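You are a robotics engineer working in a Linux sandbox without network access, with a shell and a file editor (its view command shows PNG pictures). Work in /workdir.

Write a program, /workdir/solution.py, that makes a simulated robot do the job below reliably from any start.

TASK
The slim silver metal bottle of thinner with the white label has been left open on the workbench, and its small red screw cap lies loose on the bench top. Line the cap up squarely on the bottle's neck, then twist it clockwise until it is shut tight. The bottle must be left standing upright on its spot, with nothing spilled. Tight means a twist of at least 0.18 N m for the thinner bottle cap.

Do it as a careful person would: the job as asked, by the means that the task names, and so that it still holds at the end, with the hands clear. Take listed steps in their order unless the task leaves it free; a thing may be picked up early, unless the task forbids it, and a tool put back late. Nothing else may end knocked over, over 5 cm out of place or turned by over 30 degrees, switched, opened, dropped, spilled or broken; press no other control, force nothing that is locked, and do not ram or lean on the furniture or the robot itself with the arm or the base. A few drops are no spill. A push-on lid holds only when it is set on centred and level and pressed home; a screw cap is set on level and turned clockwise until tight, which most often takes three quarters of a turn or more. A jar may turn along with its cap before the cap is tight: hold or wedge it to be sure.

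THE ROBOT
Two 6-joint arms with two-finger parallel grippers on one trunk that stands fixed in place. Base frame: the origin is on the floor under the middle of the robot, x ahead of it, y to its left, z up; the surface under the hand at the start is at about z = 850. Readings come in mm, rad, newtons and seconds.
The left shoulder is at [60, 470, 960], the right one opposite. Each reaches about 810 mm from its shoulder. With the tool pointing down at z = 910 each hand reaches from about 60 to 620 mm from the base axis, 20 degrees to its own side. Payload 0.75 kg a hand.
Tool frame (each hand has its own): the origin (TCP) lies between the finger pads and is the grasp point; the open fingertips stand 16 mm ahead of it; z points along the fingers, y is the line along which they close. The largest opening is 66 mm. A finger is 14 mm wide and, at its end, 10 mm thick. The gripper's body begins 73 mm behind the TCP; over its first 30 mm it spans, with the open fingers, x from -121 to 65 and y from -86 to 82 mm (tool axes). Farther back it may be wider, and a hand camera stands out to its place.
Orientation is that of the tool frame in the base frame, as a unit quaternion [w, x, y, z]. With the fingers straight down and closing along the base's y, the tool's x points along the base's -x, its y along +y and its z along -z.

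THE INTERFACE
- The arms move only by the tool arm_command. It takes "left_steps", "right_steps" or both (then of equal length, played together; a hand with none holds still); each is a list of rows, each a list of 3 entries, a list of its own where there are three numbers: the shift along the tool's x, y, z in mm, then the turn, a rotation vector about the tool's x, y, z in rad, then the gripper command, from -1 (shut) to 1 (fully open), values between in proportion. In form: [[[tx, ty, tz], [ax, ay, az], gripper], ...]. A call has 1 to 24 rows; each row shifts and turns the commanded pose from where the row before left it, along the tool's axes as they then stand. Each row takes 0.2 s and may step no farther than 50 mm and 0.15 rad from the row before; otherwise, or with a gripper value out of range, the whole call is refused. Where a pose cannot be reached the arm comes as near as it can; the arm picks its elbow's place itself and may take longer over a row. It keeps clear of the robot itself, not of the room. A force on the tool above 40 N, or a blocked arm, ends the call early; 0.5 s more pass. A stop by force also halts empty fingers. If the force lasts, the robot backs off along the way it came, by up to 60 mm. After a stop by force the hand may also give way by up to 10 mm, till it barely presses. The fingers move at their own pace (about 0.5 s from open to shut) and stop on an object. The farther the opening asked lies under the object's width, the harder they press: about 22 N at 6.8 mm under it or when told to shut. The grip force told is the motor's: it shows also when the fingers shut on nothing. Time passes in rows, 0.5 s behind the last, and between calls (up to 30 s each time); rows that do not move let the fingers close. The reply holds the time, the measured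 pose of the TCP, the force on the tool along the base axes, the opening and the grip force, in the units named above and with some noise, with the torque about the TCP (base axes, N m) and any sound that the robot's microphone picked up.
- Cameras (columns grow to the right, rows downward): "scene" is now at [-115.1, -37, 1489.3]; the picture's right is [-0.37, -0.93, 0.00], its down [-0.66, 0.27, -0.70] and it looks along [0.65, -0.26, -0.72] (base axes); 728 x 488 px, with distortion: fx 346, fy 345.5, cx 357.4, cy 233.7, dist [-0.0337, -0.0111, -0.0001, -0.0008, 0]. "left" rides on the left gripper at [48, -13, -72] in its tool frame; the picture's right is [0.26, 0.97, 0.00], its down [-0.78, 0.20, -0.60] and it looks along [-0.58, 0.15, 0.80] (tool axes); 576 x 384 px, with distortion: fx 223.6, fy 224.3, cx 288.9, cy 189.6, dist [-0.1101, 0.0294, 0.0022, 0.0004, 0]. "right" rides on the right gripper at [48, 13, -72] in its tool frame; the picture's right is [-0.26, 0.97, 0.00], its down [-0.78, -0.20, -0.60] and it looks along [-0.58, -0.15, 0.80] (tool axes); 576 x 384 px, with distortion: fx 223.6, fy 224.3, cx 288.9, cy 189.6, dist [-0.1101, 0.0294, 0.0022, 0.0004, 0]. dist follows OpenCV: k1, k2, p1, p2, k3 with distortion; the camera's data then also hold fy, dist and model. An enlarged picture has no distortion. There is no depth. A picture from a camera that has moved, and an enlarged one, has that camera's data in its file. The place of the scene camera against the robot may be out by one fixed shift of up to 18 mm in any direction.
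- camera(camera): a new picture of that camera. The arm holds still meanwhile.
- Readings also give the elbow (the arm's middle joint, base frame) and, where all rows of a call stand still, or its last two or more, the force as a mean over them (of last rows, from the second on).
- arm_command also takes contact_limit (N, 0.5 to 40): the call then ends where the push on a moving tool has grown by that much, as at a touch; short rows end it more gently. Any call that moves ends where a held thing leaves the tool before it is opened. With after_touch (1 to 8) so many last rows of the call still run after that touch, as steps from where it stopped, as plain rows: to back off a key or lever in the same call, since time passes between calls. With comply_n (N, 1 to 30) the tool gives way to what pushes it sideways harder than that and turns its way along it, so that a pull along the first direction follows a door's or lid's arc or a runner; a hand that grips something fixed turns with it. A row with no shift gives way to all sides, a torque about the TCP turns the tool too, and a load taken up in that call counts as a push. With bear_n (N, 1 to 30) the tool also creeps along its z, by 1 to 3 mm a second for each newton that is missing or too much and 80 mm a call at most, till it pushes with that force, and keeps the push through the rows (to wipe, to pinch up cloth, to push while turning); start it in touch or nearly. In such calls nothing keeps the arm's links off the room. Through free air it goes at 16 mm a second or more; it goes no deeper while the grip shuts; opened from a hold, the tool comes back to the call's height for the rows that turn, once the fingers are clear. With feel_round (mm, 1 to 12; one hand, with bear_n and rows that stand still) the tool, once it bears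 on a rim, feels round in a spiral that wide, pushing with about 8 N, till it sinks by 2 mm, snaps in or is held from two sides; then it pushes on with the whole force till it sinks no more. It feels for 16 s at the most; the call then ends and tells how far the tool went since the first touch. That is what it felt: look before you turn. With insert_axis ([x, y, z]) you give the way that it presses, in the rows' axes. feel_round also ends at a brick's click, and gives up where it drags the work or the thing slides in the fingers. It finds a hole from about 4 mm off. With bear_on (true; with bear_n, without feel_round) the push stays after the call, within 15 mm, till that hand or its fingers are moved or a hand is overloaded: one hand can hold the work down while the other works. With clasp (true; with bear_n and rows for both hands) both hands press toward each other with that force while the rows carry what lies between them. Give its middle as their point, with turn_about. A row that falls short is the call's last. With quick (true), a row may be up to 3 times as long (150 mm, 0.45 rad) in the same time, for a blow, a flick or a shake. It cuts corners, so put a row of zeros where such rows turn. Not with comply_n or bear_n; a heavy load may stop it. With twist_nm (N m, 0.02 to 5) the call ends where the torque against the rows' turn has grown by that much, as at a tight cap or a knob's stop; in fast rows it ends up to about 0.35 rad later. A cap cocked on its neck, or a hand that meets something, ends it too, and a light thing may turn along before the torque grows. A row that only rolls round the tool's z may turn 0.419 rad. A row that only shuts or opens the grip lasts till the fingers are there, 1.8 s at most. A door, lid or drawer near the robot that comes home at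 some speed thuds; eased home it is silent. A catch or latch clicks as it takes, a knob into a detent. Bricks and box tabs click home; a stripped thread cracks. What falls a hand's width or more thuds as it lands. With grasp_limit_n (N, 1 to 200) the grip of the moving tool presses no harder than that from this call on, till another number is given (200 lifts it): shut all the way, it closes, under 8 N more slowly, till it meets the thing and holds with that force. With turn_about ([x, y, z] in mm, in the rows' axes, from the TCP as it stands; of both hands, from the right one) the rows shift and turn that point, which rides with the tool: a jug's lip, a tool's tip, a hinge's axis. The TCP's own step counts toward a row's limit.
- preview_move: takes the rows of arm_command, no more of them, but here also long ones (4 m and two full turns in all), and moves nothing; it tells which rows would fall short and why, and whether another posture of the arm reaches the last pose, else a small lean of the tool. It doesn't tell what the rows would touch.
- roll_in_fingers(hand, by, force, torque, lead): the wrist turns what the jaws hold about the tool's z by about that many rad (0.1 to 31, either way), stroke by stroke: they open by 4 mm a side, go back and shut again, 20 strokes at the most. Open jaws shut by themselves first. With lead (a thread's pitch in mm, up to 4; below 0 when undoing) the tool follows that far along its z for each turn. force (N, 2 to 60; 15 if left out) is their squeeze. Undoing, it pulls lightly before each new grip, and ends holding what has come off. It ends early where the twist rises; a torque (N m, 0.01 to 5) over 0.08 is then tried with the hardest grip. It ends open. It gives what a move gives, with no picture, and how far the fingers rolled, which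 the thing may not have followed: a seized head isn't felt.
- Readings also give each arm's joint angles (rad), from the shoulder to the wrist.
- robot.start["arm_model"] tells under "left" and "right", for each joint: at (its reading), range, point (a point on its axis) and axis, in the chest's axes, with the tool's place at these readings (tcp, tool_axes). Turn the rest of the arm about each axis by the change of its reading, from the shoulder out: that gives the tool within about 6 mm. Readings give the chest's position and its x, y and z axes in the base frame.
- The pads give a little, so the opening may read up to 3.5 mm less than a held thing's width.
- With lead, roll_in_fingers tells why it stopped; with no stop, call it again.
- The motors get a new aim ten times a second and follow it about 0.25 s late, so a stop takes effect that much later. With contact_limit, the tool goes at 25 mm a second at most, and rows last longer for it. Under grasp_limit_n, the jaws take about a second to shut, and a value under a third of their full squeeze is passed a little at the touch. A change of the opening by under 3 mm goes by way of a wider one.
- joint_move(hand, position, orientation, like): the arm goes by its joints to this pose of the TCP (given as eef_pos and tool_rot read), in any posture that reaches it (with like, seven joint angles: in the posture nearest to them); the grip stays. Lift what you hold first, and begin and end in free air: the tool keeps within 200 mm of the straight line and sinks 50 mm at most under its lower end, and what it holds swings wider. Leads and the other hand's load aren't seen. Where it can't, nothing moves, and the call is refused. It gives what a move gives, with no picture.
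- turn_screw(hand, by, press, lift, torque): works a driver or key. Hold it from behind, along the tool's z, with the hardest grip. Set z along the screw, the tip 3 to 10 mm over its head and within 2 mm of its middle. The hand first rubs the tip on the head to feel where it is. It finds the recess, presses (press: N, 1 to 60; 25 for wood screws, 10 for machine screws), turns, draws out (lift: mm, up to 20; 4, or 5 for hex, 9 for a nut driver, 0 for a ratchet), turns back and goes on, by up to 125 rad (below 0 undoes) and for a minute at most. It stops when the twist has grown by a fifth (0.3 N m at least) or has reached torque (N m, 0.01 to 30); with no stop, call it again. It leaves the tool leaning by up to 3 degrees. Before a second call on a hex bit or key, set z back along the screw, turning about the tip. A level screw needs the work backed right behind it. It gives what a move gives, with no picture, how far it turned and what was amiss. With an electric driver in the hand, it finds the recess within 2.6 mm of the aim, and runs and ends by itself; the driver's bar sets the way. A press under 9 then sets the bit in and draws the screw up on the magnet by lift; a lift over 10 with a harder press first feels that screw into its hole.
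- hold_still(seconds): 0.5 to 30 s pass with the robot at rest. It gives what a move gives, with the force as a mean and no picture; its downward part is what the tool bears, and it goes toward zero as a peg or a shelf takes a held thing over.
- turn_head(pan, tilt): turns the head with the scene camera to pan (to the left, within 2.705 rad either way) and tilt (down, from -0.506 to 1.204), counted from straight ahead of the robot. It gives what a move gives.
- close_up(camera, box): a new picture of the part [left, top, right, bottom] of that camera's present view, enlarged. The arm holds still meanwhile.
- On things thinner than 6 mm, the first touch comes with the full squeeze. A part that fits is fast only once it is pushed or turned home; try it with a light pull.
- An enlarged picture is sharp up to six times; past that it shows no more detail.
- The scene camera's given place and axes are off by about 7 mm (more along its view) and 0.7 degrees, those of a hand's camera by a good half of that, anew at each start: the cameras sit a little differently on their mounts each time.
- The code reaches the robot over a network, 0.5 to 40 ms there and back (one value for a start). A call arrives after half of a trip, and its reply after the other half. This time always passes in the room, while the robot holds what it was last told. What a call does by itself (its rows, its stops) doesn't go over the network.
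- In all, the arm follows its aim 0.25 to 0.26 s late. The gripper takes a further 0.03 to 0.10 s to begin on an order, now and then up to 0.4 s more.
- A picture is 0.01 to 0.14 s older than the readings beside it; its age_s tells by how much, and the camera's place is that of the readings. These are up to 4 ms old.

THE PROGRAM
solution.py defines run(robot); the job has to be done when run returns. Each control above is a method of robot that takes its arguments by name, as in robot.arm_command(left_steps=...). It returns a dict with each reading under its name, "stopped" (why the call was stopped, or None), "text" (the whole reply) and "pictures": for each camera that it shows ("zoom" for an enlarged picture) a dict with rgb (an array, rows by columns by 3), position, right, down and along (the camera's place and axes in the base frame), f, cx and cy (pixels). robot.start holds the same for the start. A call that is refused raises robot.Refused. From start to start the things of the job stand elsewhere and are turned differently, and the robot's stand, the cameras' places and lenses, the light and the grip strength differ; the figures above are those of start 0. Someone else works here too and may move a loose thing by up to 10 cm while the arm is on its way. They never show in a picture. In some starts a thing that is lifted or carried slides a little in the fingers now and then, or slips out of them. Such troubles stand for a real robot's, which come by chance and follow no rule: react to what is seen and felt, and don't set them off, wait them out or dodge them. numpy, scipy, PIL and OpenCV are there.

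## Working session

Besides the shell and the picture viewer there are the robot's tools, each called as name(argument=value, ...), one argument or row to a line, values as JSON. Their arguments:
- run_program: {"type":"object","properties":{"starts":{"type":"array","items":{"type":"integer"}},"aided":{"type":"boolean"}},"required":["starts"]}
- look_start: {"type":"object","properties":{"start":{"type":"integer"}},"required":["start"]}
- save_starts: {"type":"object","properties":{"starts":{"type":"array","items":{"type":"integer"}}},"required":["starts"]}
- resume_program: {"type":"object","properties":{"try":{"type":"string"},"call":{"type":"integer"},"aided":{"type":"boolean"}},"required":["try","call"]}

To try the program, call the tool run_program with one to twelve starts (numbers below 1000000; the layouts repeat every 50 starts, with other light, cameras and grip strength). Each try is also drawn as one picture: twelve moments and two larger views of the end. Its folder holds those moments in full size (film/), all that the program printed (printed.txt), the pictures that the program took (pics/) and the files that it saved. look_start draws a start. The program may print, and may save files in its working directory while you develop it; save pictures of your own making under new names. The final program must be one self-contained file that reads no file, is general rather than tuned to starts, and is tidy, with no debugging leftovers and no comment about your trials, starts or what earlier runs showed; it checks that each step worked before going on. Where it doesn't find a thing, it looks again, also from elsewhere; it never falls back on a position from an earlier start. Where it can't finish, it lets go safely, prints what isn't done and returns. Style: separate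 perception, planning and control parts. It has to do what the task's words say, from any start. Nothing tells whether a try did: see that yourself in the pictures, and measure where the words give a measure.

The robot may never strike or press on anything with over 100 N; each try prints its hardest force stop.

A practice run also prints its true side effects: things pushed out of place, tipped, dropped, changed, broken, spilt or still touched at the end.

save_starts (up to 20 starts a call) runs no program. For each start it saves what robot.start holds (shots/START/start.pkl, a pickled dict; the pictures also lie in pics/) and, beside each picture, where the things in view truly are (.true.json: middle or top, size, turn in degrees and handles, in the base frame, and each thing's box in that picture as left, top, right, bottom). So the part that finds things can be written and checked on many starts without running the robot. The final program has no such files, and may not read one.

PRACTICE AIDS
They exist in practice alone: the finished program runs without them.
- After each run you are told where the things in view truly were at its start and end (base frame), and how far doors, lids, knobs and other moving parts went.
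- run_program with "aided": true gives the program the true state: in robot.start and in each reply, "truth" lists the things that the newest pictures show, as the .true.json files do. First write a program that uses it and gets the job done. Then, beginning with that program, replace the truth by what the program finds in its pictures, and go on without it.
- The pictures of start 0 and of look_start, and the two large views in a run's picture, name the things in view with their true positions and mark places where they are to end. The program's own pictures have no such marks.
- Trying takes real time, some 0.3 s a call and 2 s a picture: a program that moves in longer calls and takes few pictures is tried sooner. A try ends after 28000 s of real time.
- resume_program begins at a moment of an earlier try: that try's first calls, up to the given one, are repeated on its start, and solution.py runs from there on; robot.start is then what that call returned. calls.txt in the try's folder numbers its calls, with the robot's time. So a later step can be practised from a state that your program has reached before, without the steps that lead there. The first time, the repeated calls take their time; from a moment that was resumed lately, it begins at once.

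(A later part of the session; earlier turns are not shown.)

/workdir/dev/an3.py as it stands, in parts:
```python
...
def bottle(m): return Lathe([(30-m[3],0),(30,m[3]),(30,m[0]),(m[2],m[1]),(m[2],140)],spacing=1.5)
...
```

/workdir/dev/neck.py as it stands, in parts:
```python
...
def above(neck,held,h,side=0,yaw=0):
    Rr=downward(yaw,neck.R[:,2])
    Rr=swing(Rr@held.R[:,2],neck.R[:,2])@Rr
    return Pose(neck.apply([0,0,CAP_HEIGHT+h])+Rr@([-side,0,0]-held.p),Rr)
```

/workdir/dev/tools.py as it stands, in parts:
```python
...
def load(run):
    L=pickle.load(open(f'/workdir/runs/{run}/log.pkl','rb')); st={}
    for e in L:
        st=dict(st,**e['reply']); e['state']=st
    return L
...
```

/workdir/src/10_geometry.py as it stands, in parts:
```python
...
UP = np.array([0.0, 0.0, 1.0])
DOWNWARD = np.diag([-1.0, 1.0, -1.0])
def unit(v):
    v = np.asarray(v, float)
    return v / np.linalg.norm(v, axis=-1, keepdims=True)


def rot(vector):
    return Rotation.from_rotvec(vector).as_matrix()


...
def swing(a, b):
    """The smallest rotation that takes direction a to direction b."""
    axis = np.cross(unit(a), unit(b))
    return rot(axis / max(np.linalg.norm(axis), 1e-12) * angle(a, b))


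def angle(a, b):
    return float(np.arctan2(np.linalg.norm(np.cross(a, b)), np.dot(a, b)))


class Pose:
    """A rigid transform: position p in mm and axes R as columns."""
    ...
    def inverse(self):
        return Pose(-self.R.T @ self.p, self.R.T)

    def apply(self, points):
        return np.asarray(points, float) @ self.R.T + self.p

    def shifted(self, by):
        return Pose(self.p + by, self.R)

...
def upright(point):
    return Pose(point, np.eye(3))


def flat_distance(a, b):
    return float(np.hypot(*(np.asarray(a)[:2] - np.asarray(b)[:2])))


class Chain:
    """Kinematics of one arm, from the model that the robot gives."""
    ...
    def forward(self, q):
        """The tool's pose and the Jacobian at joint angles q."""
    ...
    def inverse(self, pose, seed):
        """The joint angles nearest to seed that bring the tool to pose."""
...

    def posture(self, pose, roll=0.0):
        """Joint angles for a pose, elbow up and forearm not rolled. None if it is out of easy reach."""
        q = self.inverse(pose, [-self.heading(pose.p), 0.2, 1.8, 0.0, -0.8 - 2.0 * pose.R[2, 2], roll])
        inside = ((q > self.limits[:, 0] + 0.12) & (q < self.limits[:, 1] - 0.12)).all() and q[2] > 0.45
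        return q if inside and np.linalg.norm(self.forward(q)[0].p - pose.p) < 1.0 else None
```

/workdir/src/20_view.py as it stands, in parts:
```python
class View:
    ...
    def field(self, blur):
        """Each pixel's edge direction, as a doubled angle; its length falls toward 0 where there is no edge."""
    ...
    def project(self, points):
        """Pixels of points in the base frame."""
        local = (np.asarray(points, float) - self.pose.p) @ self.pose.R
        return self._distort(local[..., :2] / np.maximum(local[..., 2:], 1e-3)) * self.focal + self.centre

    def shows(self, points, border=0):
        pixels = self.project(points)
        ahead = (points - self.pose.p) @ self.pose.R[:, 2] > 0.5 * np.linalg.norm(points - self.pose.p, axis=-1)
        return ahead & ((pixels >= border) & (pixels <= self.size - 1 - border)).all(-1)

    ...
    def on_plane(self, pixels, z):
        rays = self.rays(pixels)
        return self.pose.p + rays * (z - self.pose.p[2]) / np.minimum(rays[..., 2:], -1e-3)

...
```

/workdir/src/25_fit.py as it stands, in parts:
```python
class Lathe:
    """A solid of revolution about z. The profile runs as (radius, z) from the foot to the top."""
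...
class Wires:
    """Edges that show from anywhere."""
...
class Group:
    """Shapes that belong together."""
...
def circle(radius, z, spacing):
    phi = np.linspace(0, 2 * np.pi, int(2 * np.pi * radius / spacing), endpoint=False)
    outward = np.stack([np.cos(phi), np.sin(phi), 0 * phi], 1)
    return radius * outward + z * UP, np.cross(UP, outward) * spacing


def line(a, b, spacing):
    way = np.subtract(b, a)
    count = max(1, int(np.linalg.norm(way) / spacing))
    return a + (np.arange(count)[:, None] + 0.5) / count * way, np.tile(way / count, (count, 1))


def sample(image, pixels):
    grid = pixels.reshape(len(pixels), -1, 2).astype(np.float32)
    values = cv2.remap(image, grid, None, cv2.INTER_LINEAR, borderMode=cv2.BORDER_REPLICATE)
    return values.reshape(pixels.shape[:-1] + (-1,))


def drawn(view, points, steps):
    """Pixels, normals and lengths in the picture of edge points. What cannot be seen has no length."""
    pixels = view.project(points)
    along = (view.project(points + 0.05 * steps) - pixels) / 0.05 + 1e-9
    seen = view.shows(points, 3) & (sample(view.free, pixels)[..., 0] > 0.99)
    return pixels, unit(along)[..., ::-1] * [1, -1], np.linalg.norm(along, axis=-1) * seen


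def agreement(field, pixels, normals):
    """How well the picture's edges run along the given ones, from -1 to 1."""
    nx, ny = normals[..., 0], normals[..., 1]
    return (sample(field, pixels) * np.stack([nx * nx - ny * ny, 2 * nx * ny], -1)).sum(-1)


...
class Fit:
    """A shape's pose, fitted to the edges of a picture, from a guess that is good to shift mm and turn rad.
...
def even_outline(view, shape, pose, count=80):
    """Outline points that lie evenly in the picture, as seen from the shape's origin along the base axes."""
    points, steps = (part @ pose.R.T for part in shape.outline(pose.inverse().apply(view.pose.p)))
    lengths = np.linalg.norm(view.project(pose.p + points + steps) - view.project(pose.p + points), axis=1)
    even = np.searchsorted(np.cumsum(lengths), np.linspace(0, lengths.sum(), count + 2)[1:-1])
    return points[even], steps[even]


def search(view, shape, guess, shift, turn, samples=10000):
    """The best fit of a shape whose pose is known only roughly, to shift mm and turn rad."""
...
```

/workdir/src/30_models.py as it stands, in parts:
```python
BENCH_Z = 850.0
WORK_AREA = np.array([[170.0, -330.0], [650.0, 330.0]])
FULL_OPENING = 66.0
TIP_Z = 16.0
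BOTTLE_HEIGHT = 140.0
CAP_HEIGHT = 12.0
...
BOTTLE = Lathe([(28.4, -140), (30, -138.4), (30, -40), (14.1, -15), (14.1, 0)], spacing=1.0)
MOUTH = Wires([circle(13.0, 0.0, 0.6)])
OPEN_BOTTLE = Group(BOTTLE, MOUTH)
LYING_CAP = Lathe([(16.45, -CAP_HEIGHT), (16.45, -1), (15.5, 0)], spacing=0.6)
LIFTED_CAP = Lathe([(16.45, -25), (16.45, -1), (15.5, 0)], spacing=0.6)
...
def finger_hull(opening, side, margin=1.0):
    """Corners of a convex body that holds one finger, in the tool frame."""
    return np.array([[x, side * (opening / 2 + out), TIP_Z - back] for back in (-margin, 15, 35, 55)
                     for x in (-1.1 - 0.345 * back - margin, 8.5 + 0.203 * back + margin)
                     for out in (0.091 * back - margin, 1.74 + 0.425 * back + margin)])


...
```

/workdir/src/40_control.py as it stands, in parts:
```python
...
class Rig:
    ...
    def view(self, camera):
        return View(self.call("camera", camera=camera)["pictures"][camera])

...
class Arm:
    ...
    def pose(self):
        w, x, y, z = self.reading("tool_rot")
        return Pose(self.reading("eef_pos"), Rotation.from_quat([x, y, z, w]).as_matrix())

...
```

```bash
cd /workdir; for r in 013 014 015; do echo == $r; cat runs/${r}_start3/printed.txt | cut -c1-170 | tail -45; done
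```

```text
== 013
t 103.3 p [ 332.8   69.9 1015.7] roll -1.033 F [-2.7  1.9 -1.2] T [ 0.13  0.02 -0.05] w 45.4 g 0.0 
   truth {'name': 'thinner bottle', 'centre': [334.0, 67.0, 920.0], 'yaw': 34.0, 'tilt': 0, 'foot_top_z': [850.0, 991.0]}
   truth {'name': 'thinner bottle cap', 'centre': [334.0, 67.0, 998.0], 'yaw': 57.0, 'tilt': 0, 'foot_top_z': [992.0, 1004.0]}
 settle left True 0 [-0.29 -0.08 -1.01] [-4.  2.  4.]
t 109.8 p [ 332.8   70.1 1012.7] roll 2.559 F [-6.   7.5 -1. ] T [ 0.18  0.01 -0.06] w 45.4 g 0.0 
   truth {'name': 'thinner bottle', 'centre': [334.0, 67.0, 920.0], 'yaw': 34.0, 'tilt': 0, 'foot_top_z': [850.0, 991.0]}
   truth {'name': 'thinner bottle cap', 'centre': [334.0, 67.0, 998.0], 'yaw': 57.0, 'tilt': 0, 'foot_top_z': [992.0, 1004.0]}
t 111.7 p [ 333.1   70.2 1012.7] roll 2.566 F [-0.7  1.  -0.1] T [-0.01 -0.05  0.04] w 31.3 g 32.0 
calls 128
t 112.7 p [ 333.    70.2 1012.9] roll 2.377 F [-8.9 12.3 -3.2] T [-0.33  0.    0.06] w 31.3 g 32.2  | R T [-0.28  0.04 -0.01]
t 113.6 p [ 333.    70.2 1013. ] roll 2.175 F [-8.   9.3 -2.4] T [-0.32  0.03  0.11] w 31.3 g 32.0  | R T [-0.22 -0.04  0.03]
t 114.5 p [ 333.    70.2 1013.1] roll 1.976 F [-5.6  7.8  0.8] T [-0.19  0.09  0.08] w 31.3 g 31.6  | R T [-0.22 -0.1   0.03]
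t 115.5 p [ 333.    70.2 1013.2] roll 1.768 F [-2.8  2.6 -1.1] T [0.02 0.2  0.04] w 31.3 g 32.0  | R T [-0.19 -0.16  0.01]
   truth {'name': 'thinner bottle', 'centre': [335.0, 68.0, 921.0], 'yaw': 34.0, 'tilt': 1, 'foot_top_z': [851.0, 992.0]}
   truth {'name': 'thinner bottle cap', 'centre': [334.0, 67.0, 999.0], 'yaw': 11.0, 'tilt': 1, 'foot_top_z': [993.0, 1005.0]}
t 116.5 p [ 333.    70.2 1013.1] roll 1.573 F [ 1.8 -2.5  0.8] T [0.18 0.29 0.08] w 31.3 g 31.7  | R T [-0.09 -0.25  0.07]
t 117.4 p [ 333.    70.2 1013.1] roll 1.374 F [ 0.4 -1.1  0.4] T [0.11 0.19 0.09] w 31.3 g 32.4  | R T [-0.13 -0.23  0.04]
t 118.4 p [ 332.9   70.2 1013. ] roll 1.173 F [ 3.8 -5.3  3.6] T [0.29 0.41 0.05] w 31.3 g 32.3  | R T [-0.15 -0.27 -0.03]
t 119.3 p [ 333.    70.2 1012.9] roll 0.972 F [ 4.6 -6.2  3. ] T [0.27 0.45 0.02] w 31.3 g 32.1  | R T [-0.13 -0.27  0.01]
   truth {'name': 'thinner bottle', 'centre': [335.0, 67.0, 922.0], 'yaw': 34.0, 'tilt': 1, 'foot_top_z': [851.0, 992.0]}
   truth {'name': 'thinner bottle cap', 'centre': [334.0, 67.0, 999.0], 'yaw': -34.0, 'tilt': 1, 'foot_top_z': [992.0, 1005.0]}
t 120.3 p [ 333.    70.3 1012.8] roll 0.771 F [ 4.1 -6.2  2.4] T [0.35 0.44 0.03] w 31.3 g 32.4  | R T [-0.16 -0.22  0.01]
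t 121.3 p [ 333.    70.3 1012.7] roll 0.572 F [ 2.6 -3.7  2. ] T [0.24 0.33 0.07] w 31.3 g 32.0  | R T [-0.18 -0.18  0.  ]
t 122.2 p [ 333.    70.3 1012.6] roll 0.370 F [  9.9 -14.4   7.9] T [0.41 0.5  0.05] w 31.3 g 32.1  | R T [ 0.09 -0.31  0.06]
t 123.2 p [ 333.    70.3 1012.5] roll 0.178 F [-1.3  0.7  1.2] T [0.02 0.21 0.19] w 31.3 g 32.0  | R T [-0.27 -0.19 -0.11]
   truth {'name': 'thinner bottle', 'centre': [335.0, 67.0, 922.0], 'yaw': 34.0, 'tilt': 1, 'foot_top_z': [851.0, 993.0]}
   truth {'name': 'thinner bottle cap', 'centre': [334.0, 67.0, 998.0], 'yaw': -80.0, 'tilt': 1, 'foot_top_z': [992.0, 1004.0]}
t 124.1 p [ 333.    70.3 1012.5] roll -0.009 F [-4.4  4.4  0.3] T [-0.14 -0.05  0.39] w 31.3 g 32.1  | R T [-0.32 -0.18 -0.25]
t 125.1 p [ 333.1   70.3 1012.6] roll -0.178 F [-4.4  2.1  0.7] T [0.09 0.15 0.82] w 31.5 g 32.2  | R T [-0.41 -0.22 -0.64]
== 014
cap sup 0.90 len 349 p [ 333.09   71.36 1011.45] tilt [3.65 1.52] in tool [ 0.98  1.97 12.54] [-1.71 -0.31]
neck sup 0.78 len 374 p [333.11  70.04 991.12] tilt [3.06 1.3 ] in tool [ 0.27  1.3  32.88] [-1.11 -0.54]
   cap in neck [-1.1   0.86 20.32] [0.59 0.23]
 settle left True 1 [-0.6  -0.   -0.64] [-7.  3.  7.]
cap sup 0.94 len 331 p [ 335.9    74.84 1016.42] tilt [2.96 1.72] in tool [ 0.29  0.42 10.72] [-1.93  0.16]
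neck sup 0.70 len 554 p [333.15  67.97 991.57] tilt [3.6  0.61] in tool [ 7.22  1.93 35.65] [-0.81 -0.45]
   cap in neck [ 1.17  6.6  25.04] [-0.63  1.11]
 settle left True 2 [ 0.44  0.21 -0.03] [-0.  0. -4.]
4 t 92.9 p [ 335.4   70.7 1017.4] roll 2.552 F [ 15.2 -22.3   6.7] T [0.21 0.06 0.01] w 31.5 g 32.1 
0 t 93.8 p [ 335.3   70.7 1017. ] roll 2.552 F [ 11.2 -16.1  13.6] T [ 0.33  0.29 -0.05] w 31.5 g 31.8 
cap sup 0.92 len 317 p [ 334.67   70.17 1006.68] tilt [3.73 1.91] in tool [ 0.75  0.01 10.32] [-3.07 -0.32]
neck sup 0.59 len 396 p [333.75  68.08 991.22] tilt [3.23 0.3 ] in tool [ 3.14  0.05 25.77] [-1.48  0.23]
   cap in neck [ 0.05  2.   15.51] [0.5  1.61]
   truth {'name': 'thinner bottle', 'centre': [335.0, 67.0, 920.0], 'yaw': 34.0, 'tilt': 1, 'foot_top_z': [850.0, 991.0]}
   truth {'name': 'thinner bottle cap', 'centre': [335.0, 68.0, 1000.0], 'yaw': -97.0, 'tilt': 1, 'foot_top_z': [993.0, 1006.0]}
0.30 tq 0.05 R -0.15 z 1016.8 [ 15.9 -21.9  10.6] 
0.60 tq 0.07 R -0.04 z 1016.3 [ 14.  -18.5   6.6] 
0.90 tq 0.07 R -0.06 z 1016.0 [ 13.4 -20.3  10.4] 
1.20 tq 0.10 R -0.08 z 1015.8 [  8.3 -13.6   4.5] 
1.50 tq 0.09 R 0.02 z 1015.7 [ 13.4 -19.9   8.6] 
1.80 tq 0.03 R 0.08 z 1015.6 [ 13.3 -20.9   9.3] 
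2.10 tq 0.07 R 0.04 z 1015.6 [ 12.  -18.9   9.2] 
2.40 tq 0.04 R -0.06 z 1015.5 [  9.5 -15.5  13.1] 
2.70 tq 0.05 R 0.03 z 1015.6 [-6.3  8.4 -0.7] 
3.00 tq 0.05 R 0.02 z 1015.6 [-12.9  15.7  -6.6] 
3.30 tq 0.03 R 0.05 z 1015.5 [-12.5  14.5  -4.3] 
3.60 tq 0.04 R 0.05 z 1015.4 [-13.6  15.   -5.8] 
3.90 tq 0.06 R -0.02 z 1015.3 [-13.4  16.6  -5.6] 
4.20 tq 0.05 R -0.02 z 1015.1 [-12.6  16.7  -5.7] 
4.50 tq 0.25 R -0.23 z 1015.1 [-11.7  15.6  -5.5] 
4.56 tq 0.32 R -0.24 z 1014.8 [-7.9  9.6 -5.7] 
4.62 tq 0.39 R -0.28 z 1015.0 [-15.8  19.6 -13.3] 
4.68 tq 0.39 R -0.31 z 1015.2 [-7.6 10.2 -6.2] 
4.74 tq 0.34 R -0.27 z 1015.2 [-5.8  7.4 -5.8] 
4.80 tq 0.82 R -0.71 z 1015.1 [-10.1  10.3  -7.5] 
cap sup 0.91 len 324 p [ 334.16   69.21 1005.38] tilt [2.76 0.99] in tool [0.65 1.11 9.73] [-3.54  0.04]
neck sup 0.81 len 410 p [333.89  68.83 992.42] tilt [3.21 0.95] in tool [ 1.8   1.26 22.64] [-3.09  0.08]
   cap in neck [-0.45  0.17 12.96] [-0.45  0.04]
   truth {'name': 'thinner bottle', 'centre': [334.0, 68.0, 921.0], 'yaw': 34.0, 'tilt': 0, 'foot_top_z': [851.0, 991.0]}
   truth {'name': 'thinner bottle cap', 'centre': [334.0, 68.0, 997.0], 'yaw': -8.0, 'tilt': 1, 'foot_top_z': [991.0, 1003.0]}
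   truth {'name': 'thinner bottle', 'centre': [334.0, 68.0, 921.0], 'yaw': 34.0, 'tilt': 0, 'foot_top_z': [851.0, 991.0]}
   truth {'name': 'thinner bottle cap', 'centre': [335.0, 68.0, 997.0], 'yaw': -7.0, 'tilt': 0, 'foot_top_z': [991.0, 1003.0]}
== 015
cap sup 0.90 len 343 p [ 332.96   71.07 1011.36] tilt [3.59 1.52] in tool [ 1.11  1.67 12.64] [-1.64 -0.32]
neck sup 0.79 len 375 p [333.    69.73 991.1 ] tilt [3.05 1.31] in tool [ 0.38  0.98 32.92] [-1.11 -0.53]
   cap in neck [-1.12  0.88 20.26] [0.54 0.21]
 settle left True 3 [0.3  0.18 0.06] [-3. -3. -1.]
cap sup 0.94 len 332 p [ 335.58   68.25 1015.74] tilt [ 2.83 -4.65] in tool [ 0.27  0.18 10.82] [-1.87  0.05]
neck sup 0.55 len 460 p [333.93  67.12 990.59] tilt [ 3.81 -0.61] in tool [ 4.25  0.66 35.74] [-5.87 -1.05]
   cap in neck [-0.03  1.4  25.2 ] [-0.97 -4.04]
 settle left False 12 [ 0.28  0.16 -2.05] [ 3.  5. -0.]
4 t 102.4 p [ 335.5   64.  1017.8] roll 2.576 F [ 18.5 -28.5  10.4] T [0.24 0.26 0.  ] w 31.5 g 31.7 
0 t 103.3 p [ 335.6   64.3 1014.3] roll 2.576 F [ 16.2 -24.   15.4] T [ 0.2   0.23 -0.02] w 31.5 g 31.9 
cap sup 0.92 len 319 p [ 334.42   65.17 1003.59] tilt [ 3.79 -6.22] in tool [ 0.68  0.5  10.78] [-2.06 -0.1 ]
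neck sup 0.52 len 444 p [335.63  67.41 989.98] tilt [ 5.5  -0.92] in tool [ 0.48 -1.63 24.46] [-7.3  -1.95]
   cap in neck [-2.52 -2.03 13.47] [-1.67 -5.31]
   truth {'name': 'thinner bottle', 'centre': [335.0, 67.0, 920.0], 'yaw': 34.0, 'tilt': 0, 'foot_top_z': [850.0, 990.0]}
   truth {'name': 'thinner bottle cap', 'centre': [335.0, 63.0, 997.0], 'yaw': -97.0, 'tilt': 9, 'foot_top_z': [988.0, 1006.0]}
0.30 tq 0.06 R -0.07 z 1014.3 [ 17.3 -27.    8.5] 
0.60 tq 0.00 R -0.05 z 1014.3 [ 12.2 -17.6   4.8] 
0.90 tq 0.05 R -0.06 z 1014.3 [ 16.7 -25.9   8.7] 
1.20 tq 0.04 R -0.02 z 1014.3 [ 3.6 -3.2 -3.1] 
1.50 tq 0.09 R 0.03 z 1014.1 [ 13.  -21.5   4.9] 
1.80 tq 0.07 R -0.06 z 1014.0 [ 10.8 -15.6   2.9] 
2.10 tq 0.05 R -0.03 z 1014.0 [ 13.6 -20.8   7.4] 
2.40 tq 0.09 R -0.02 z 1014.2 [ 16.9 -25.    9.9] 
2.70 tq 0.01 R 0.02 z 1014.3 [-5.4  7.2 -5.1] 
3.00 tq 0.04 R 0.02 z 1014.3 [-0.5 -0.6  5.1] 
3.30 tq 0.02 R -0.08 z 1014.2 [-14.2  19.5  -5.9] 
3.60 tq 0.04 R -0.12 z 1014.4 [-13.6  19.4  -5.3] 
3.90 tq 0.07 R -0.04 z 1014.5 [-12.2  19.4  -6.7] 
4.20 tq 0.09 R -0.10 z 1014.8 [-13.8  20.1  -7.4] 
4.50 tq 0.03 R 0.00 z 1014.7 [-7.4 14.  -2. ] 
4.80 tq 0.11 R -0.08 z 1014.7 [-12.6  20.4  -5.5] 
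5.10 tq 0.09 R -0.09 z 1014.6 [-12.2  20.6  -4.7] 
5.40 tq 0.04 R -0.15 z 1014.6 [-12.2  20.3  -5.6] 
5.70 tq 0.05 R -0.02 z 1014.4 [ 7.7 -7.4  7.2] left hand out of reach, approached as far as the arm can: row 3 (row 3: joint 6 at its end (1 is at the shoulder); short by
cap sup 0.94 len 321 p [ 338.26   66.78 1003.85] tilt [ 2.82 -5.99] in tool [ 0.66  0.9  10.54] [-1.9   0.12]
neck sup 0.61 len 415 p [331.5   69.05 990.54] tilt [3.38 0.42] in tool [-3.41  5.04 24.48] [-6.47 -4.4 ]
   cap in neck [ 5.97 -2.36 13.67] [-0.54 -6.41]
   truth {'name': 'thinner bottle', 'centre': [332.0, 68.0, 920.0], 'yaw': 34.0, 'tilt': 0, 'foot_top_z': [850.0, 990.0]}
   truth {'name': 'thinner bottle cap', 'centre': [339.0, 65.0, 997.0], 'yaw': -59.0, 'tilt': 8, 'foot_top_z': [988.0, 1006.0]}
   truth {'name': 'thinner bottle', 'centre': [333.0, 68.0, 920.0], 'yaw': 34.0, 'tilt': 0, 'foot_top_z': [850.0, 990.0]}
   truth {'name': 'thinner bottle cap', 'centre': [335.0, 64.0, 996.0], 'yaw': -59.0, 'tilt': 0, 'foot_top_z': [990.0, 1002.0]}
```

```bash
cd /workdir; cat > dev/an5.py <<'E'
exec(open('/workdir/dev/tools.py').read())
import glob
start=pickle.load(open('shots/0/start.pkl','rb'))
R=Chain(start,'right'); L=Chain(start,'left')
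print(R.limits, R.shoulder, L.shoulder)
PITCH=np.radians(6)
def grasp(p,back,lift,pitch=PITCH):
    d=p-R.shoulder; z=unit(d*[1,1,0]); x=-UP
    return Pose(p+UP*(76+lift)+z*(5-back),np.stack([x,np.cross(z,x),z],1)@rot([0,pitch,0]))
for pitch in (6,20):
  for lift in (0,25,150):
    print('pitch',pitch,'lift',lift,[d for d in range(100,850,20) if R.posture(grasp(np.array([60+d*0.6,-470+d*.8,850]),5,lift,np.radians(pitch))) is not None])
for z in (866,900,1005,1050,1100):
    print(z,[d for d in range(100,850,20) if L.posture(Pose([60+d*0.6,470-d*.8,z],DOWNWARD),0.9) is not None][::1][-1:])
for s in range(50):
    T={}
    for f in glob.glob(f'shots/{s}/pics/*.true.json'):
        for t in json.load(open(f))['things']: T[t['name']]=np.array(t['centre'])
    B,C=T.get('thinner bottle'),T.get('thinner bottle cap')
    if C is None or B is None: print(s,'missing',B,C); continue
    print(s,B[:2],C[:2],(B-C)[:2],'d %.0f'%flat_distance(B,C),'RB %.0f'%flat_distance(B,R.shoulder),'LC %.0f'%flat_distance(C,L.shoulder),'LB %.0f'%flat_distance(B,L.shoulder))
E
python3 dev/an5.py
```

```text
[[-3.05  3.05]
 [-1.82  1.22]
 [ 0.03  3.11]
 [-3.05  3.05]
 [-1.83  2.2 ]
 [-3.05  3.05]] [  60.  -469.9  960.1] [ 60.  470.1 960.1]
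pitch 6 lift 0 [320, 340, 360, 380, 400, 420, 440, 460, 480, 500, 520, 540, 560, 580, 600, 620, 640, 660, 680, 700, 720, 740, 760]
pitch 6 lift 25 [320, 340, 360, 380, 400, 420, 440, 460, 480, 500, 520, 540, 560, 580, 600, 620, 640, 660, 680, 700, 720, 740, 760, 780]
pitch 6 lift 150 [240, 300, 320, 340, 360, 380, 400, 420, 440, 460, 480, 500, 520, 540, 560, 580, 600, 620, 640, 660, 680, 700, 720, 740, 760, 780]
pitch 20 lift 0 [300, 320, 340, 360, 380, 400, 420, 440, 460, 480, 500, 520, 540, 560, 580, 600, 620, 640, 660, 680, 700, 720, 740, 760]
pitch 20 lift 25 [280, 300, 320, 340, 360, 380, 400, 420, 440, 460, 480, 500, 520, 540, 560, 580, 600, 620, 640, 660, 680, 700, 720, 740, 760]
pitch 20 lift 150 [620]
866 [580]
900 [580]
1005 [540]
1050 [520]
1100 [480]
0 [402. -71.] [300.  70.] [ 102. -141.] d 174 RB 525 LC 467 LB 640
1 [441. -65.] [350.  70.] [  91. -135.] d 163 RB 556 LC 494 LB 657
2 [439. -86.] [350.  70.] [  89. -156.] d 180 RB 539 LC 494 LB 673
3 [ 334. -126.] [300.  70.] [  34. -196.] d 199 RB 440 LC 467 LB 656
4 [ 443. -143.] [350.  20.] [  93. -163.] d 188 RB 504 LC 535 LB 723
5 [301. -36.] [350.  70.] [ -49. -106.] d 117 RB 496 LC 494 LB 561
6 [443.  41.] [350.  70.] [ 93. -29.] d 97 RB 639 LC 494 LB 575
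7 [ 493. -163.] [400.  20.] [  93. -183.] d 205 RB 531 LC 564 LB 767
8 [419. -98.] [350.  20.] [  69. -118.] d 137 RB 517 LC 535 LB 672
9 [ 370. -144.] [400.  70.] [ -30. -214.] d 216 RB 450 LC 525 LB 688
10 [444. -38.] [400. 120.] [  44. -158.] d 164 RB 578 LC 488 LB 637
11 [410.  69.] [350. 120.] [ 60. -51.] d 79 RB 643 LC 455 LB 532
12 [332. -68.] [400.  20.] [-68. -88.] d 111 RB 485 LC 564 LB 603
13 [370.  19.] [400. 120.] [ -30. -101.] d 105 RB 579 LC 488 LB 547
14 [348. -20.] [350.  70.] [ -2. -90.] d 90 RB 534 LC 494 LB 568
15 [ 358. -156.] [350.  20.] [   8. -176.] d 176 RB 433 LC 535 LB 693
16 [ 477. -116.] [350.  70.] [ 127. -186.] d 225 RB 547 LC 494 LB 719
17 [450. -86.] [350. 120.] [ 100. -206.] d 229 RB 547 LC 455 LB 679
18 [491. -21.] [350.  70.] [141. -91.] d 168 RB 622 LC 494 LB 653
19 [300. -82.] [350.  70.] [ -50. -152.] d 160 RB 456 LC 494 LB 602
20 [410. -56.] [350.  20.] [ 60. -76.] d 97 RB 542 LC 535 LB 632
21 [ 492. -111.] [350.  20.] [ 142. -131.] d 193 RB 562 LC 535 LB 724
22 [ 325. -147.] [300.  20.] [  25. -167.] d 169 RB 418 LC 510 LB 672
23 [488. -77.] [400.  20.] [ 88. -97.] d 131 RB 581 LC 564 LB 695
24 [ 483. -101.] [350.  70.] [ 133. -171.] d 217 RB 561 LC 494 LB 711
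25 [410. -81.] [400.  20.] [  10. -101.] d 101 RB 523 LC 564 LB 653
26 [ 404. -127.] [350.  20.] [  54. -147.] d 157 RB 486 LC 535 LB 689
27 [ 387. -106.] [400. 120.] [ -13. -226.] d 226 RB 489 LC 488 LB 662
28 [334. -30.] [400. 120.] [ -66. -150.] d 164 RB 518 LC 488 LB 570
29 [352. -26.] [300. 120.] [  52. -146.] d 155 RB 531 LC 424 LB 576
30 [471.  38.] [350. 120.] [121. -82.] d 146 RB 653 LC 455 LB 596
31 [ 407. -106.] [350. 120.] [  57. -226.] d 233 RB 503 LC 455 LB 673
32 [ 356. -120.] [300.  20.] [  56. -140.] d 151 RB 458 LC 510 LB 660
33 [ 405. -147.] [400.  70.] [   5. -217.] d 217 RB 473 LC 525 LB 707
34 [318. -78.] [350.  70.] [ -32. -148.] d 151 RB 469 LC 494 LB 606
35 [456. -52.] [400.  70.] [  56. -122.] d 134 RB 576 LC 525 LB 655
36 [286.  -3.] [350.  20.] [-64. -23.] d 68 RB 519 LC 535 LB 524
37 [ 389. -158.] [400.  70.] [ -11. -228.] d 228 RB 453 LC 525 LB 709
38 [453. -52.] [350.  20.] [103. -72.] d 126 RB 574 LC 535 LB 653
39 [357. -86.] [350.  70.] [   7. -156.] d 156 RB 485 LC 494 LB 630
40 [292. -92.] [350.  70.] [ -58. -162.] d 172 RB 443 LC 494 LB 608
41 [ 467. -163.] [350.  20.] [ 117. -183.] d 217 RB 510 LC 535 LB 753
42 [302. -70.] [350. 120.] [ -48. -190.] d 196 RB 467 LC 455 LB 592
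43 [306. -54.] [350.  70.] [ -44. -124.] d 132 RB 483 LC 494 LB 579
44 [345. -52.] [400. 120.] [ -55. -172.] d 181 RB 506 LC 488 LB 595
45 [506. -43.] [400. 120.] [ 106. -163.] d 194 RB 617 LC 488 LB 680
46 [475.  14.] [350.  70.] [125. -56.] d 137 RB 637 LC 494 LB 617
47 [333.  52.] [400.  70.] [-67. -18.] d 69 RB 589 LC 525 LB 499
48 [388. -66.] [300.  70.] [  88. -136.] d 162 RB 520 LC 467 LB 628
49 [526.  25.] [400. 120.] [126. -95.] d 158 RB 680 LC 488 LB 644
```

```bash
cd /workdir; python3 - <<'E'
import re
p='src/30_models.py'; s=open(p).read()
s=s.replace('''MOUTH = Wires([circle(13.0, 0.0, 0.6)])
OPEN_BOTTLE = Group(BOTTLE, MOUTH)
''','''OPEN_BOTTLE = Group(BOTTLE, Wires([circle(13.0, 0.0, 0.6)]))
CLOSED_BOTTLE = Lathe([*BOTTLE.profile[:-1], (14.1, -13), (16.45, -12.9), (16.45, 11), (15.5, 12)], spacing=1.0)
''')
open(p,'w').write(s)
E
cat > src/33_find.py <<'E'


def in_work_area(points):
    return ((points[..., :2] > WORK_AREA[0]) & (points[..., :2] < WORK_AREA[1])).all(-1)


def redness(view):
    """How much redder than most of the picture each pixel is."""
    red, green, blue = cv2.GaussianBlur(view.rgb.astype(np.float32), (0, 0), 0.8).transpose(2, 0, 1)
    share = (red - np.maximum(green, blue)) / (red + green + 30)
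    return share - np.median(share)


def is_red(view, points):
    return np.mean(sample(redness(view), view.project(points)) > 0.1) > 0.6


def find_cap(view, shape=LYING_CAP, rests_at=BENCH_Z):
    """The pose of the cap, which rests level at about that height, or None."""
    _, _, stats, middles = cv2.connectedComponentsWithStats(((redness(view) > 0.12) * view.free).astype(np.uint8))
    face = np.vstack([circle(radius, 0, 2.0)[0] for radius in (5, 11)])
    fits = []
    for area, middle in zip(stats[1:, cv2.CC_STAT_AREA], middles[1:]):
        top = view.on_plane(middle, rests_at + 0.75 * CAP_HEIGHT) + 0.25 * CAP_HEIGHT * UP
        radius = view.focal[0] * shape.radius / ((top - view.pose.p) @ view.pose.R[:, 2])
        if in_work_area(top) and 0.25 < area / (np.pi * radius ** 2) < 2.5:
            fit = search(view, shape, upright(top), 5.0, 0.02, samples=3000)
            if fit.support > 0.55 and is_red(view, fit.pose.apply(face)):
                fits.append(fit)
    return max(fits, key=lambda fit: fit.support).pose if fits else None


def find_bottle(view, shape):
    """The pose of the bottle that stands on the bench, or None."""
    cell, peaks = 60.0, []
    offsets = np.stack(np.meshgrid(np.arange(0, cell, 3.0), np.arange(0, cell, 3.0), [0.0]), -1).reshape(-1, 3)
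    for x in np.arange(*WORK_AREA[:, 0], cell):
        for y in np.arange(*WORK_AREA[:, 1], cell):
            places = offsets + [x, y, BENCH_Z + BOTTLE_HEIGHT]
            if view.shows(places).any():
                points, steps = even_outline(view, shape, upright(places.mean(0)))
                pixels, normals, lengths = drawn(view, places[:, None] + points, steps)
                scores = (agreement(view.field(2.0), pixels, normals) * (lengths > 0)).mean(1)
                peaks.append((scores.max(), places[scores.argmax()]))
    peaks.sort(key=lambda peak: -peak[0])
    fits = [search(view, shape, upright(place), 4.0, 0.015, samples=3000) for _, place in peaks[:3]]
    fits = [fit for fit in fits if fit.support > 0.4]
    return max(fits, key=lambda fit: fit.support * np.sqrt(fit.length)).pose if fits else None


def track(view, shape, guess, shift, turn, least=0.5):
    """The pose of a thing that should be near the guess, or None if the picture does not show it there."""
    fits = [Fit(view, shape, guess, shift, turn), search(view, shape, guess, shift, turn, int(800 * shift))]
    best = max(fits, key=lambda fit: fit.support * np.sqrt(fit.length))
    return best.pose if best.support >= least else None
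E
cat > src/37_plan.py <<'E'


GRIP_BELOW_MOUTH = 64.0
START_ROLL, END_ROLL = 2.7, -2.75
THREAD_LEAD = 0.6
CLEARANCE = 45.0

# The ways to take the cap from the bench, best first: the wrist's roll and the hand's lean about the closing line.
CAP_GRIPS = [(START_ROLL, 0.0), (2.2, 0.0), (1.7, 0.0), (START_ROLL, -0.12), (START_ROLL, -0.25),
             (0.0, 0.3), (0.0, 0.45), (0.0, 0.6)]
HAND_BODY = np.array([[x, y, z] for x in (-121, 65) for y in (-86, 86) for z in (-73, -160)], float)
HAND_CORNERS = np.vstack([HAND_BODY, finger_hull(FULL_OPENING, -1), finger_hull(FULL_OPENING, 1)])


def waist(bottle):
    """The point of the bottle's axis at which it is held."""
    return bottle.apply([0, 0, -GRIP_BELOW_MOUTH])


def bottle_grip(chain, bottle, back=0.0, lift=0.0):
    """The tool's pose for a grip from the side, drawn back and lifted by so much."""
    up = bottle.R[:, 2]
    ahead = unit(np.cross(up, np.cross(waist(bottle) - chain.shoulder, up)))
    axes = np.stack([-up, np.cross(up, ahead), ahead], 1) @ rot([0, 0.1, 0])
    return Pose(waist(bottle) + up * lift + ahead * (5 - back), axes)


def standoff(chain, bottle):
    """How far the hand can draw back from the bottle."""
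    return next((back for back in range(110, 55, -10) if chain.reaches(bottle_grip(chain, bottle, back, 20))), 55)


def carried(chain, thing, place):
    """A thing's pose once the arm has swung it level to a place."""
    turn = rot(UP * (chain.heading(place) - chain.heading(thing.p)))
    return Pose([*place[:2], thing.p[2]], turn @ thing.R)


def hand_down(chain, thing, roll):
    """The tool's axes when it points down a thing's axis with this roll of the wrist."""
    return swing(UP, thing.R[:, 2]) @ rot(UP * (roll + chain.heading(thing.p))) @ DOWNWARD


def cap_grip(chain, cap, grip, height):
    """The tool's pose with its fingertips so high above the cap's lower edge."""
    roll, lean = grip
    axes = hand_down(chain, cap, roll) @ rot([0, lean, 0])
    return Pose(cap.apply([0, 0, height - CAP_HEIGHT + 7 * abs(np.sin(lean))]) - axes @ [1, 0, TIP_Z], axes)


def cap_over(chain, base, held, roll, height, aside=0.0):
    """The tool's pose that holds the cap squarely so high above a base, and so far away from the hand's camera."""
    axes = hand_down(chain, base, roll)
    axes = swing(axes @ held.R[:, 2], base.R[:, 2]) @ axes
    return Pose(base.apply([0, 0, CAP_HEIGHT + height]) - axes @ (held.p + [aside, 0, 0]), axes)


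def within_reach(chain, pose):
    """The pose, drawn toward the shoulder as far as needed."""
    inward = unit((chain.shoulder - pose.p) * [1, 1, 0])
    return next((near for near in (pose.shifted(inward * by) for by in range(0, 200, 8)) if chain.reaches(near)), pose)


def is_square(held, depth, tilt):
    """Whether the cap sits deep enough and straight enough in the fingers."""
    return held.p[2] < depth and abs(held.p[0]) < 5 and angle(held.R[:, 2], -UP) < tilt


def gap(a, b):
    """The distance between two convex bodies, seen from above. It is negative where they overlap."""
    phi = np.linspace(0, 2 * np.pi, 72, endpoint=False)
    ways = np.stack([np.cos(phi), np.sin(phi)])
    return float(((a[:, :2] @ ways).min(0) - (b[:, :2] @ ways).max(0)).max())


def choose_cap_grip(left, right, cap, bottle, clearance):
    """The best way to take the cap that keeps clear of the bottle and the hand that holds it, or None."""
    holder = bottle_grip(right, bottle)
    obstacles = [bottle.apply(circle(BOTTLE.radius, -GRIP_BELOW_MOUTH, 8.0)[0]), holder.apply(HAND_CORNERS)]
    poses = {grip: cap_grip(left, cap, grip, 20) for grip in CAP_GRIPS}
    reachable = [grip for grip in CAP_GRIPS if left.reaches(poses[grip])]
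    for grip in reachable:
        hand = poses[grip].apply(HAND_CORNERS)
        swept = np.vstack([hand, hand + [0, 150, 0]])
        if grip[1] == reachable[0][1] and min(gap(swept, obstacle) for obstacle in obstacles) >= clearance:
            return grip
    return None


def place_aside(left, right, cap, bottle):
    """The nearest place for the bottle that leaves room to take the cap, or None."""
    for by in range(20, 400, 20):
        moved = carried(right, bottle, bottle.p - [0, by, 0])
        if right.reaches(bottle_grip(right, moved)) and choose_cap_grip(left, right, cap, moved, CLEARANCE + 25):
            return waist(moved)
    return None


def meeting_place(chain, spot, cap):
    """A place near the bottle's and the cap's own, where this arm reaches the neck from above."""
    ahead = min((spot[0] + cap[0]) / 2, 380.0) - chain.shoulder[0]
    return chain.shoulder + [ahead, -np.sqrt(475.0 ** 2 - ahead ** 2), 0]
E
python3 - <<'E'
p='/workdir/src/10_geometry.py'; s=open(p).read()
i=s.index('    def posture(')
s=s[:i]+'''    def posture(self, pose):
        """Joint angles for a pose, with the elbow up and the forearm not rolled."""
        heading = self.heading(pose.p)
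        roll = np.arctan2(pose.R[1, 1], pose.R[0, 1]) - np.pi / 2 - heading
        pitch = -0.8 - 2.0 * pose.R[2, 2]
        return self.inverse(pose, [-heading, 0.2, 1.8, 0.0, pitch, (roll + np.pi) % (2 * np.pi) - np.pi])

    def reaches(self, pose):
        """Whether the pose is in easy reach: no joint at its end, and the elbow still bent."""
        q = self.posture(pose)
        inside = ((q > self.limits[:, 0] + 0.1) & (q < self.limits[:, 1] - 0.1)).all() and q[2] > 0.4
        return bool(inside and np.linalg.norm(self.forward(q)[0].p - pose.p) < 1.0)
'''
open(p,'w').write(s)
E
cat > dev/an6.py <<'E'
exec(open('/workdir/dev/tools.py').read())
import time
start=pickle.load(open('shots/0/start.pkl','rb'))
R=Chain(start,'right'); L=Chain(start,'left')
cap=upright([400,20,862])
for g in CAP_GRIPS:
    P=cap_grip(L,cap,g,1); print(g,L.posture(P),'lowest body',P.apply(HAND_BODY)[:,2].min()-850,'reach',[d for d in range(200,800,5) if L.reaches(cap_grip(L,upright([60+.6*d,470-.8*d,862]),g,20))][-1])
print(R.posture(bottle_grip(R,upright([400,-70,990]),110,150)))
for s in range(50):
    T={}
    for f in glob.glob(f'shots/{s}/pics/*.true.json'):
        for t in json.load(open(f))['things']: T[t['name']]=np.array(t['centre'])
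    B,C=upright(T['thinner bottle']+UP*70),upright(T['thinner bottle cap']+UP*6)
    t=time.time(); g=choose_cap_grip(L,R,C,B,CLEARANCE); a=None if g else place_aside(L,R,C,B)
    W=meeting_place(L,B.p,C.p)
    print(s,B.p[:2],C.p[:2],g,a,standoff(R,B),R.reaches(bottle_grip(R,B,standoff(R,B),150)),W[:2],R.reaches(bottle_grip(R,carried(R,B,W))),'%.1f'%(time.time()-t))
E
python3 dev/an6.py
```

```text
(2.7, 0.0) [0.92 0.86 0.86 0.   1.42 2.7 ] lowest body 90.0 reach 590
(2.2, 0.0) [0.92 0.86 0.85 0.   1.43 2.2 ] lowest body 90.0 reach 590
(1.7, 0.0) [0.92 0.87 0.85 0.   1.43 1.7 ] lowest body 90.0 reach 585
(2.7, -0.12) [ 0.94  1.02  0.56 -0.05  1.68  2.71] lowest body 82.5363727755257 reach 565
(2.7, -0.25) [ 0.96  1.31 -0.   -0.11  2.06  2.7 ] lowest body 73.13117985473957 reach 540
(0.0, 0.3) [ 0.92  1.32  0.   -0.    2.12 -0.  ] lowest body 52.04012376612491 reach 525
(0.0, 0.45) [ 0.92  1.34 -0.   -0.    2.25 -0.  ] lowest body 31.118755686596728 reach 495
(0.0, 0.6) [ 0.92  1.37  0.   -0.    2.37 -0.  ] lowest body 9.520985286532323 reach 460
[ 0.87 -0.28  2.45 -0.   -0.5  -0.  ]
0 [402. -71.] [300.  70.] None [ 402. -111.  926.] 110 True [351.    94.67] True 0.2
1 [441. -65.] [350.  70.] None [ 441. -105.  926.] 110 True [380.   119.07] True 0.4
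2 [439. -86.] [350.  70.] (2.7, 0.0) None 110 True [380.   119.07] True 0.2
3 [ 334. -126.] [300.  70.] (2.7, 0.0) None 110 True [317.    70.63] True 0.1
4 [ 443. -143.] [350.  20.] (2.7, 0.0) None 110 True [380.   119.07] True 0.2
5 [301. -36.] [350.  70.] None [301. -96. 926.] 110 False [325.5   76.23] True 0.5
6 [443.  41.] [350.  70.] None [443. -99. 926.] 110 True [380.   119.07] True 0.9
7 [ 493. -163.] [400.  20.] (2.7, 0.0) None 110 True [380.   119.07] True 0.3
8 [419. -98.] [350.  20.] None [ 419. -158.  926.] 110 True [380.   119.07] True 0.5
9 [ 370. -144.] [400.  70.] (2.7, 0.0) None 110 True [380.   119.07] True 0.2
10 [444. -38.] [400. 120.] (2.7, 0.0) None 110 True [380.   119.07] True 0.3
11 [410.  69.] [350. 120.] None [410. -51. 926.] 110 True [380.   119.07] True 0.6
12 [332. -68.] [400.  20.] None [ 332. -148.  926.] 110 True [366.  106.8] True 1.7
13 [370.  19.] [400. 120.] None [370. -61. 926.] 110 True [380.   119.07] True 0.6
14 [348. -20.] [350.  70.] None [ 348. -120.  926.] 110 True [349.    93.13] True 0.7
15 [ 358. -156.] [350.  20.] (2.7, 0.0) None 110 True [354.    97.02] True 0.3
16 [ 477. -116.] [350.  70.] (2.7, 0.0) None 110 True [380.   119.07] True 0.1
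17 [450. -86.] [350. 120.] (2.7, 0.0) None 110 True [380.   119.07] True 0.1
18 [491. -21.] [350.  70.] None [ 491. -101.  926.] 110 True [380.   119.07] True 0.5
19 [300. -82.] [350.  70.] (2.2, 0.0) None 110 False [325.    75.89] True 0.2
20 [410. -56.] [350.  20.] None [ 410. -156.  926.] 110 True [380.   119.07] True 1.2
21 [ 492. -111.] [350.  20.] None [ 492. -151.  926.] 110 True [380.   119.07] True 0.4
22 [ 325. -147.] [300.  20.] (2.7, 0.0) None 110 True [312.5   67.77] True 0.4
23 [488. -77.] [400.  20.] None [ 488. -157.  926.] 110 True [380.   119.07] True 1.9
24 [ 483. -101.] [350.  70.] (2.7, 0.0) None 110 True [380.   119.07] True 0.1
25 [410. -81.] [400.  20.] None [ 410. -181.  926.] 110 True [380.   119.07] True 1.4
26 [ 404. -127.] [350.  20.] None [ 404. -167.  926.] 110 True [377.   116.35] True 0.6
27 [ 387. -106.] [400. 120.] (2.7, 0.0) None 110 True [380.   119.07] True 0.1
28 [334. -30.] [400. 120.] (2.2, 0.0) None 110 True [367.   107.64] True 0.2
29 [352. -26.] [300. 120.] (2.7, 0.0) None 110 True [326.    76.57] True 0.1
30 [471.  38.] [350. 120.] None [471. -42. 926.] 110 True [380.   119.07] True 0.3
31 [ 407. -106.] [350. 120.] (2.7, 0.0) None 110 True [378.5 117.7] True 0.1
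32 [ 356. -120.] [300.  20.] None [ 356. -160.  926.] 110 True [328.    77.93] True 0.5
33 [ 405. -147.] [400.  70.] (2.7, 0.0) None 110 True [380.   119.07] True 0.2
34 [318. -78.] [350.  70.] (2.2, 0.0) None 110 True [334.    82.09] True 0.1
35 [456. -52.] [400.  70.] None [ 456. -112.  926.] 110 True [380.   119.07] True 0.4
36 [286.  -3.] [350.  20.] None [ 286. -143.  926.] 110 False [318.    71.28] True 2.5
37 [ 389. -158.] [400.  70.] (2.7, 0.0) None 110 True [380.   119.07] True 0.2
38 [453. -52.] [350.  20.] None [ 453. -152.  926.] 110 True [380.   119.07] True 1.3
39 [357. -86.] [350.  70.] (2.7, 0.0) None 110 True [353.5   96.63] True 0.2
40 [292. -92.] [350.  70.] (2.7, 0.0) None 110 False [321.    73.23] True 0.2
41 [ 467. -163.] [350.  20.] (2.7, 0.0) None 110 True [380.   119.07] True 0.3
42 [302. -70.] [350. 120.] (2.7, 0.0) None 110 False [326.    76.57] True 0.1
43 [306. -54.] [350.  70.] None [306. -94. 926.] 110 False [328.    77.93] True 0.4
44 [345. -52.] [400. 120.] (2.7, 0.0) None 110 True [372.5  112.37] True 0.1
45 [506. -43.] [400. 120.] (2.7, 0.0) None 110 True [380.   119.07] True 0.1
46 [475.  14.] [350.  70.] None [ 475. -106.  926.] 110 True [380.   119.07] True 0.8
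47 [333.  52.] [400.  70.] None [333. -88. 926.] 110 False [366.5  107.22] True 1.2
48 [388. -66.] [300.  70.] None [ 388. -106.  926.] 110 True [344.    89.35] True 0.3
49 [526.  25.] [400. 120.] None [526. -55. 926.] 110 True [380.   119.07] True 1.0
```

```bash
cd /workdir; sed -i 's/(START_ROLL, -0.12), (START_ROLL, -0.25),/(START_ROLL, 0.12), (START_ROLL, 0.25),/; s/(0.0, 0.3), (0.0, 0.45), (0.0, 0.6)\]/(0.0, -0.3), (0.0, -0.45), (0.0, -0.6)]/; s/^CLEARANCE = 45.0/CLEARANCE = 35.0/' src/37_plan.py; cat > dev/an7.py <<'E'
exec(open('/workdir/dev/tools.py').read())
start=pickle.load(open('shots/0/start.pkl','rb'))
R=Chain(start,'right'); L=Chain(start,'left')
cap=upright([400,20,862])
for g in CAP_GRIPS:
    P=cap_grip(L,cap,g,1); print(g,L.posture(P),'lowest body',P.apply(HAND_BODY)[:,2].min()-850,'reach',[d for d in range(200,800,5) if L.reaches(cap_grip(L,upright([60+.6*d,470-.8*d,862]),g,20))][-1])
q0=R.posture(Pose([260,-370,1120],DOWNWARD)); print(q0)
for d in (330,380,420,460,500,560,620,680,760):
    B=upright([60+.6*d,-470+.8*d,990]); b=standoff(R,B)
    for lift in (0,60,90,120):
        T=bottle_grip(R,B,b,lift); q=R.posture(T)
        c=[]
        for u in np.linspace(0,1,40):
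            H=R.forward(q0+u*(q-q0))[0].apply(HAND_CORNERS)
            r=np.hypot(*(H[:,:2]-B.p[:2]).T)-30; c.append(np.hypot(np.maximum(r,0),np.maximum(H[:,2]-990,0)).min())
        print(d,b,lift,q,R.reaches(T),'min clear %.0f end %.0f'%(min(c),c[-1]))
E
python3 dev/an7.py
```

```text
(2.7, 0.0) [0.92 0.86 0.86 0.   1.42 2.7 ] lowest body 90.0 reach 590
(2.2, 0.0) [0.92 0.86 0.85 0.   1.43 2.2 ] lowest body 90.0 reach 590
(1.7, 0.0) [0.92 0.87 0.85 0.   1.43 1.7 ] lowest body 90.0 reach 585
(2.7, 0.12) [0.9  0.75 1.06 0.06 1.22 2.66] lowest body 75.59306475276833 reach 610
(2.7, 0.25) [0.88 0.66 1.24 0.14 1.02 2.6 ] lowest body 58.78175021797722 reach 635
(0.0, -0.3) [ 0.92  0.62  1.33 -0.    0.89 -0.  ] lowest body 69.1802957524826 reach 650
(0.0, -0.45) [ 0.92  0.54  1.51  0.    0.64 -0.  ] lowest body 56.34675666504802 reach 685
(0.0, -0.6) [ 0.92  0.48  1.67  0.    0.39 -0.  ] lowest body 42.27024874344431 reach 715
[ 0.46 -0.43  1.79  0.    1.78  0.46]
330 55 0 [ 0.93  0.18  3.07 -0.   -1.58 -0.  ] False min clear 0 end 16
330 55 60 [ 0.93 -0.49  3.03 -0.   -0.86 -0.  ] False min clear 0 end 16
330 55 90 [ 0.93 -0.71  2.97 -0.   -0.59 -0.  ] True min clear 9 end 22
330 55 120 [ 0.93 -0.85  2.89 -0.   -0.37 -0.  ] True min clear 39 end 48
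380 80 0 [ 0.93  0.17  2.98 -0.   -1.48 -0.  ] True min clear 0 end 36
380 80 60 [ 0.93 -0.36  2.95 -0.   -0.92 -0.  ] True min clear 0 end 36
380 80 90 [ 0.93 -0.56  2.9  -0.   -0.68 -0.  ] True min clear 5 end 40
380 80 120 [ 0.93 -0.69  2.84 -0.   -0.47 -0.  ] True min clear 35 end 58
420 110 0 [ 0.93  0.17  2.95 -0.   -1.45 -0.  ] True min clear 0 end 64
420 110 60 [ 0.93 -0.32  2.92 -0.   -0.93 -0.  ] True min clear 13 end 64
420 110 90 [ 0.93 -0.5   2.88 -0.   -0.7  -0.  ] True min clear 28 end 66
420 110 120 [ 0.93 -0.64  2.81 -0.   -0.5  -0.  ] True min clear 50 end 79
460 110 0 [ 0.93  0.19  2.81 -0.   -1.33 -0.  ] True min clear 9 end 64
460 110 60 [ 0.93 -0.18  2.79 -0.   -0.95 -0.  ] True min clear 24 end 64
460 110 90 [ 0.93 -0.33  2.76 -0.   -0.76 -0.  ] True min clear 34 end 66
460 110 120 [ 0.93 -0.45  2.7  -0.   -0.59 -0.  ] True min clear 53 end 79
500 110 0 [ 0.93  0.23  2.68 -0.   -1.24 -0.  ] True min clear 22 end 64
500 110 60 [ 0.93 -0.06  2.66 -0.   -0.93 -0.  ] True min clear 35 end 64
500 110 90 [ 0.93 -0.18  2.63 -0.   -0.77 -0.  ] True min clear 43 end 66
500 110 120 [ 0.93 -0.29  2.58 -0.   -0.62 -0.  ] True min clear 59 end 79
560 110 0 [ 0.93  0.32  2.46 -0.   -1.11 -0.  ] True min clear 38 end 64
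560 110 60 [ 0.93  0.09  2.45 -0.   -0.87 -0.  ] True min clear 48 end 64
560 110 90 [ 0.93 -0.01  2.42 -0.   -0.75 -0.  ] True min clear 55 end 66
560 110 120 [ 0.93 -0.09  2.39 -0.   -0.62 -0.  ] True min clear 69 end 79
620 110 0 [ 0.93  0.41  2.24 -0.   -0.98 -0.  ] True min clear 50 end 64
620 110 60 [ 0.93  0.23  2.23 -0.   -0.79 -0.  ] True min clear 56 end 64
620 110 90 [ 0.93  0.15  2.2  -0.   -0.68 -0.  ] True min clear 63 end 66
620 110 120 [ 0.93  0.08  2.17 -0.   -0.58 -0.  ] True min clear 75 end 79
680 110 0 [ 0.93  0.52  2.   -0.   -0.85 -0.  ] True min clear 58 end 64
680 110 60 [ 0.93  0.37  1.99 -0.   -0.69 -0.  ] True min clear 61 end 64
680 110 90 [ 0.93  0.3   1.97 -0.   -0.6  -0.  ] True min clear 66 end 66
680 110 120 [ 0.93  0.24  1.94 -0.   -0.51 -0.  ] True min clear 79 end 79
760 110 0 [ 0.93  0.7   1.63 -0.   -0.66 -0.  ] True min clear 62 end 64
760 110 60 [ 0.93  0.57  1.62 -0.   -0.52 -0.  ] True min clear 64 end 64
760 110 90 [ 0.93  0.52  1.6  -0.   -0.45 -0.  ] True min clear 66 end 66
760 110 120 [ 0.93  0.47  1.57 -0.   -0.37 -0.  ] True min clear 79 end 79
```

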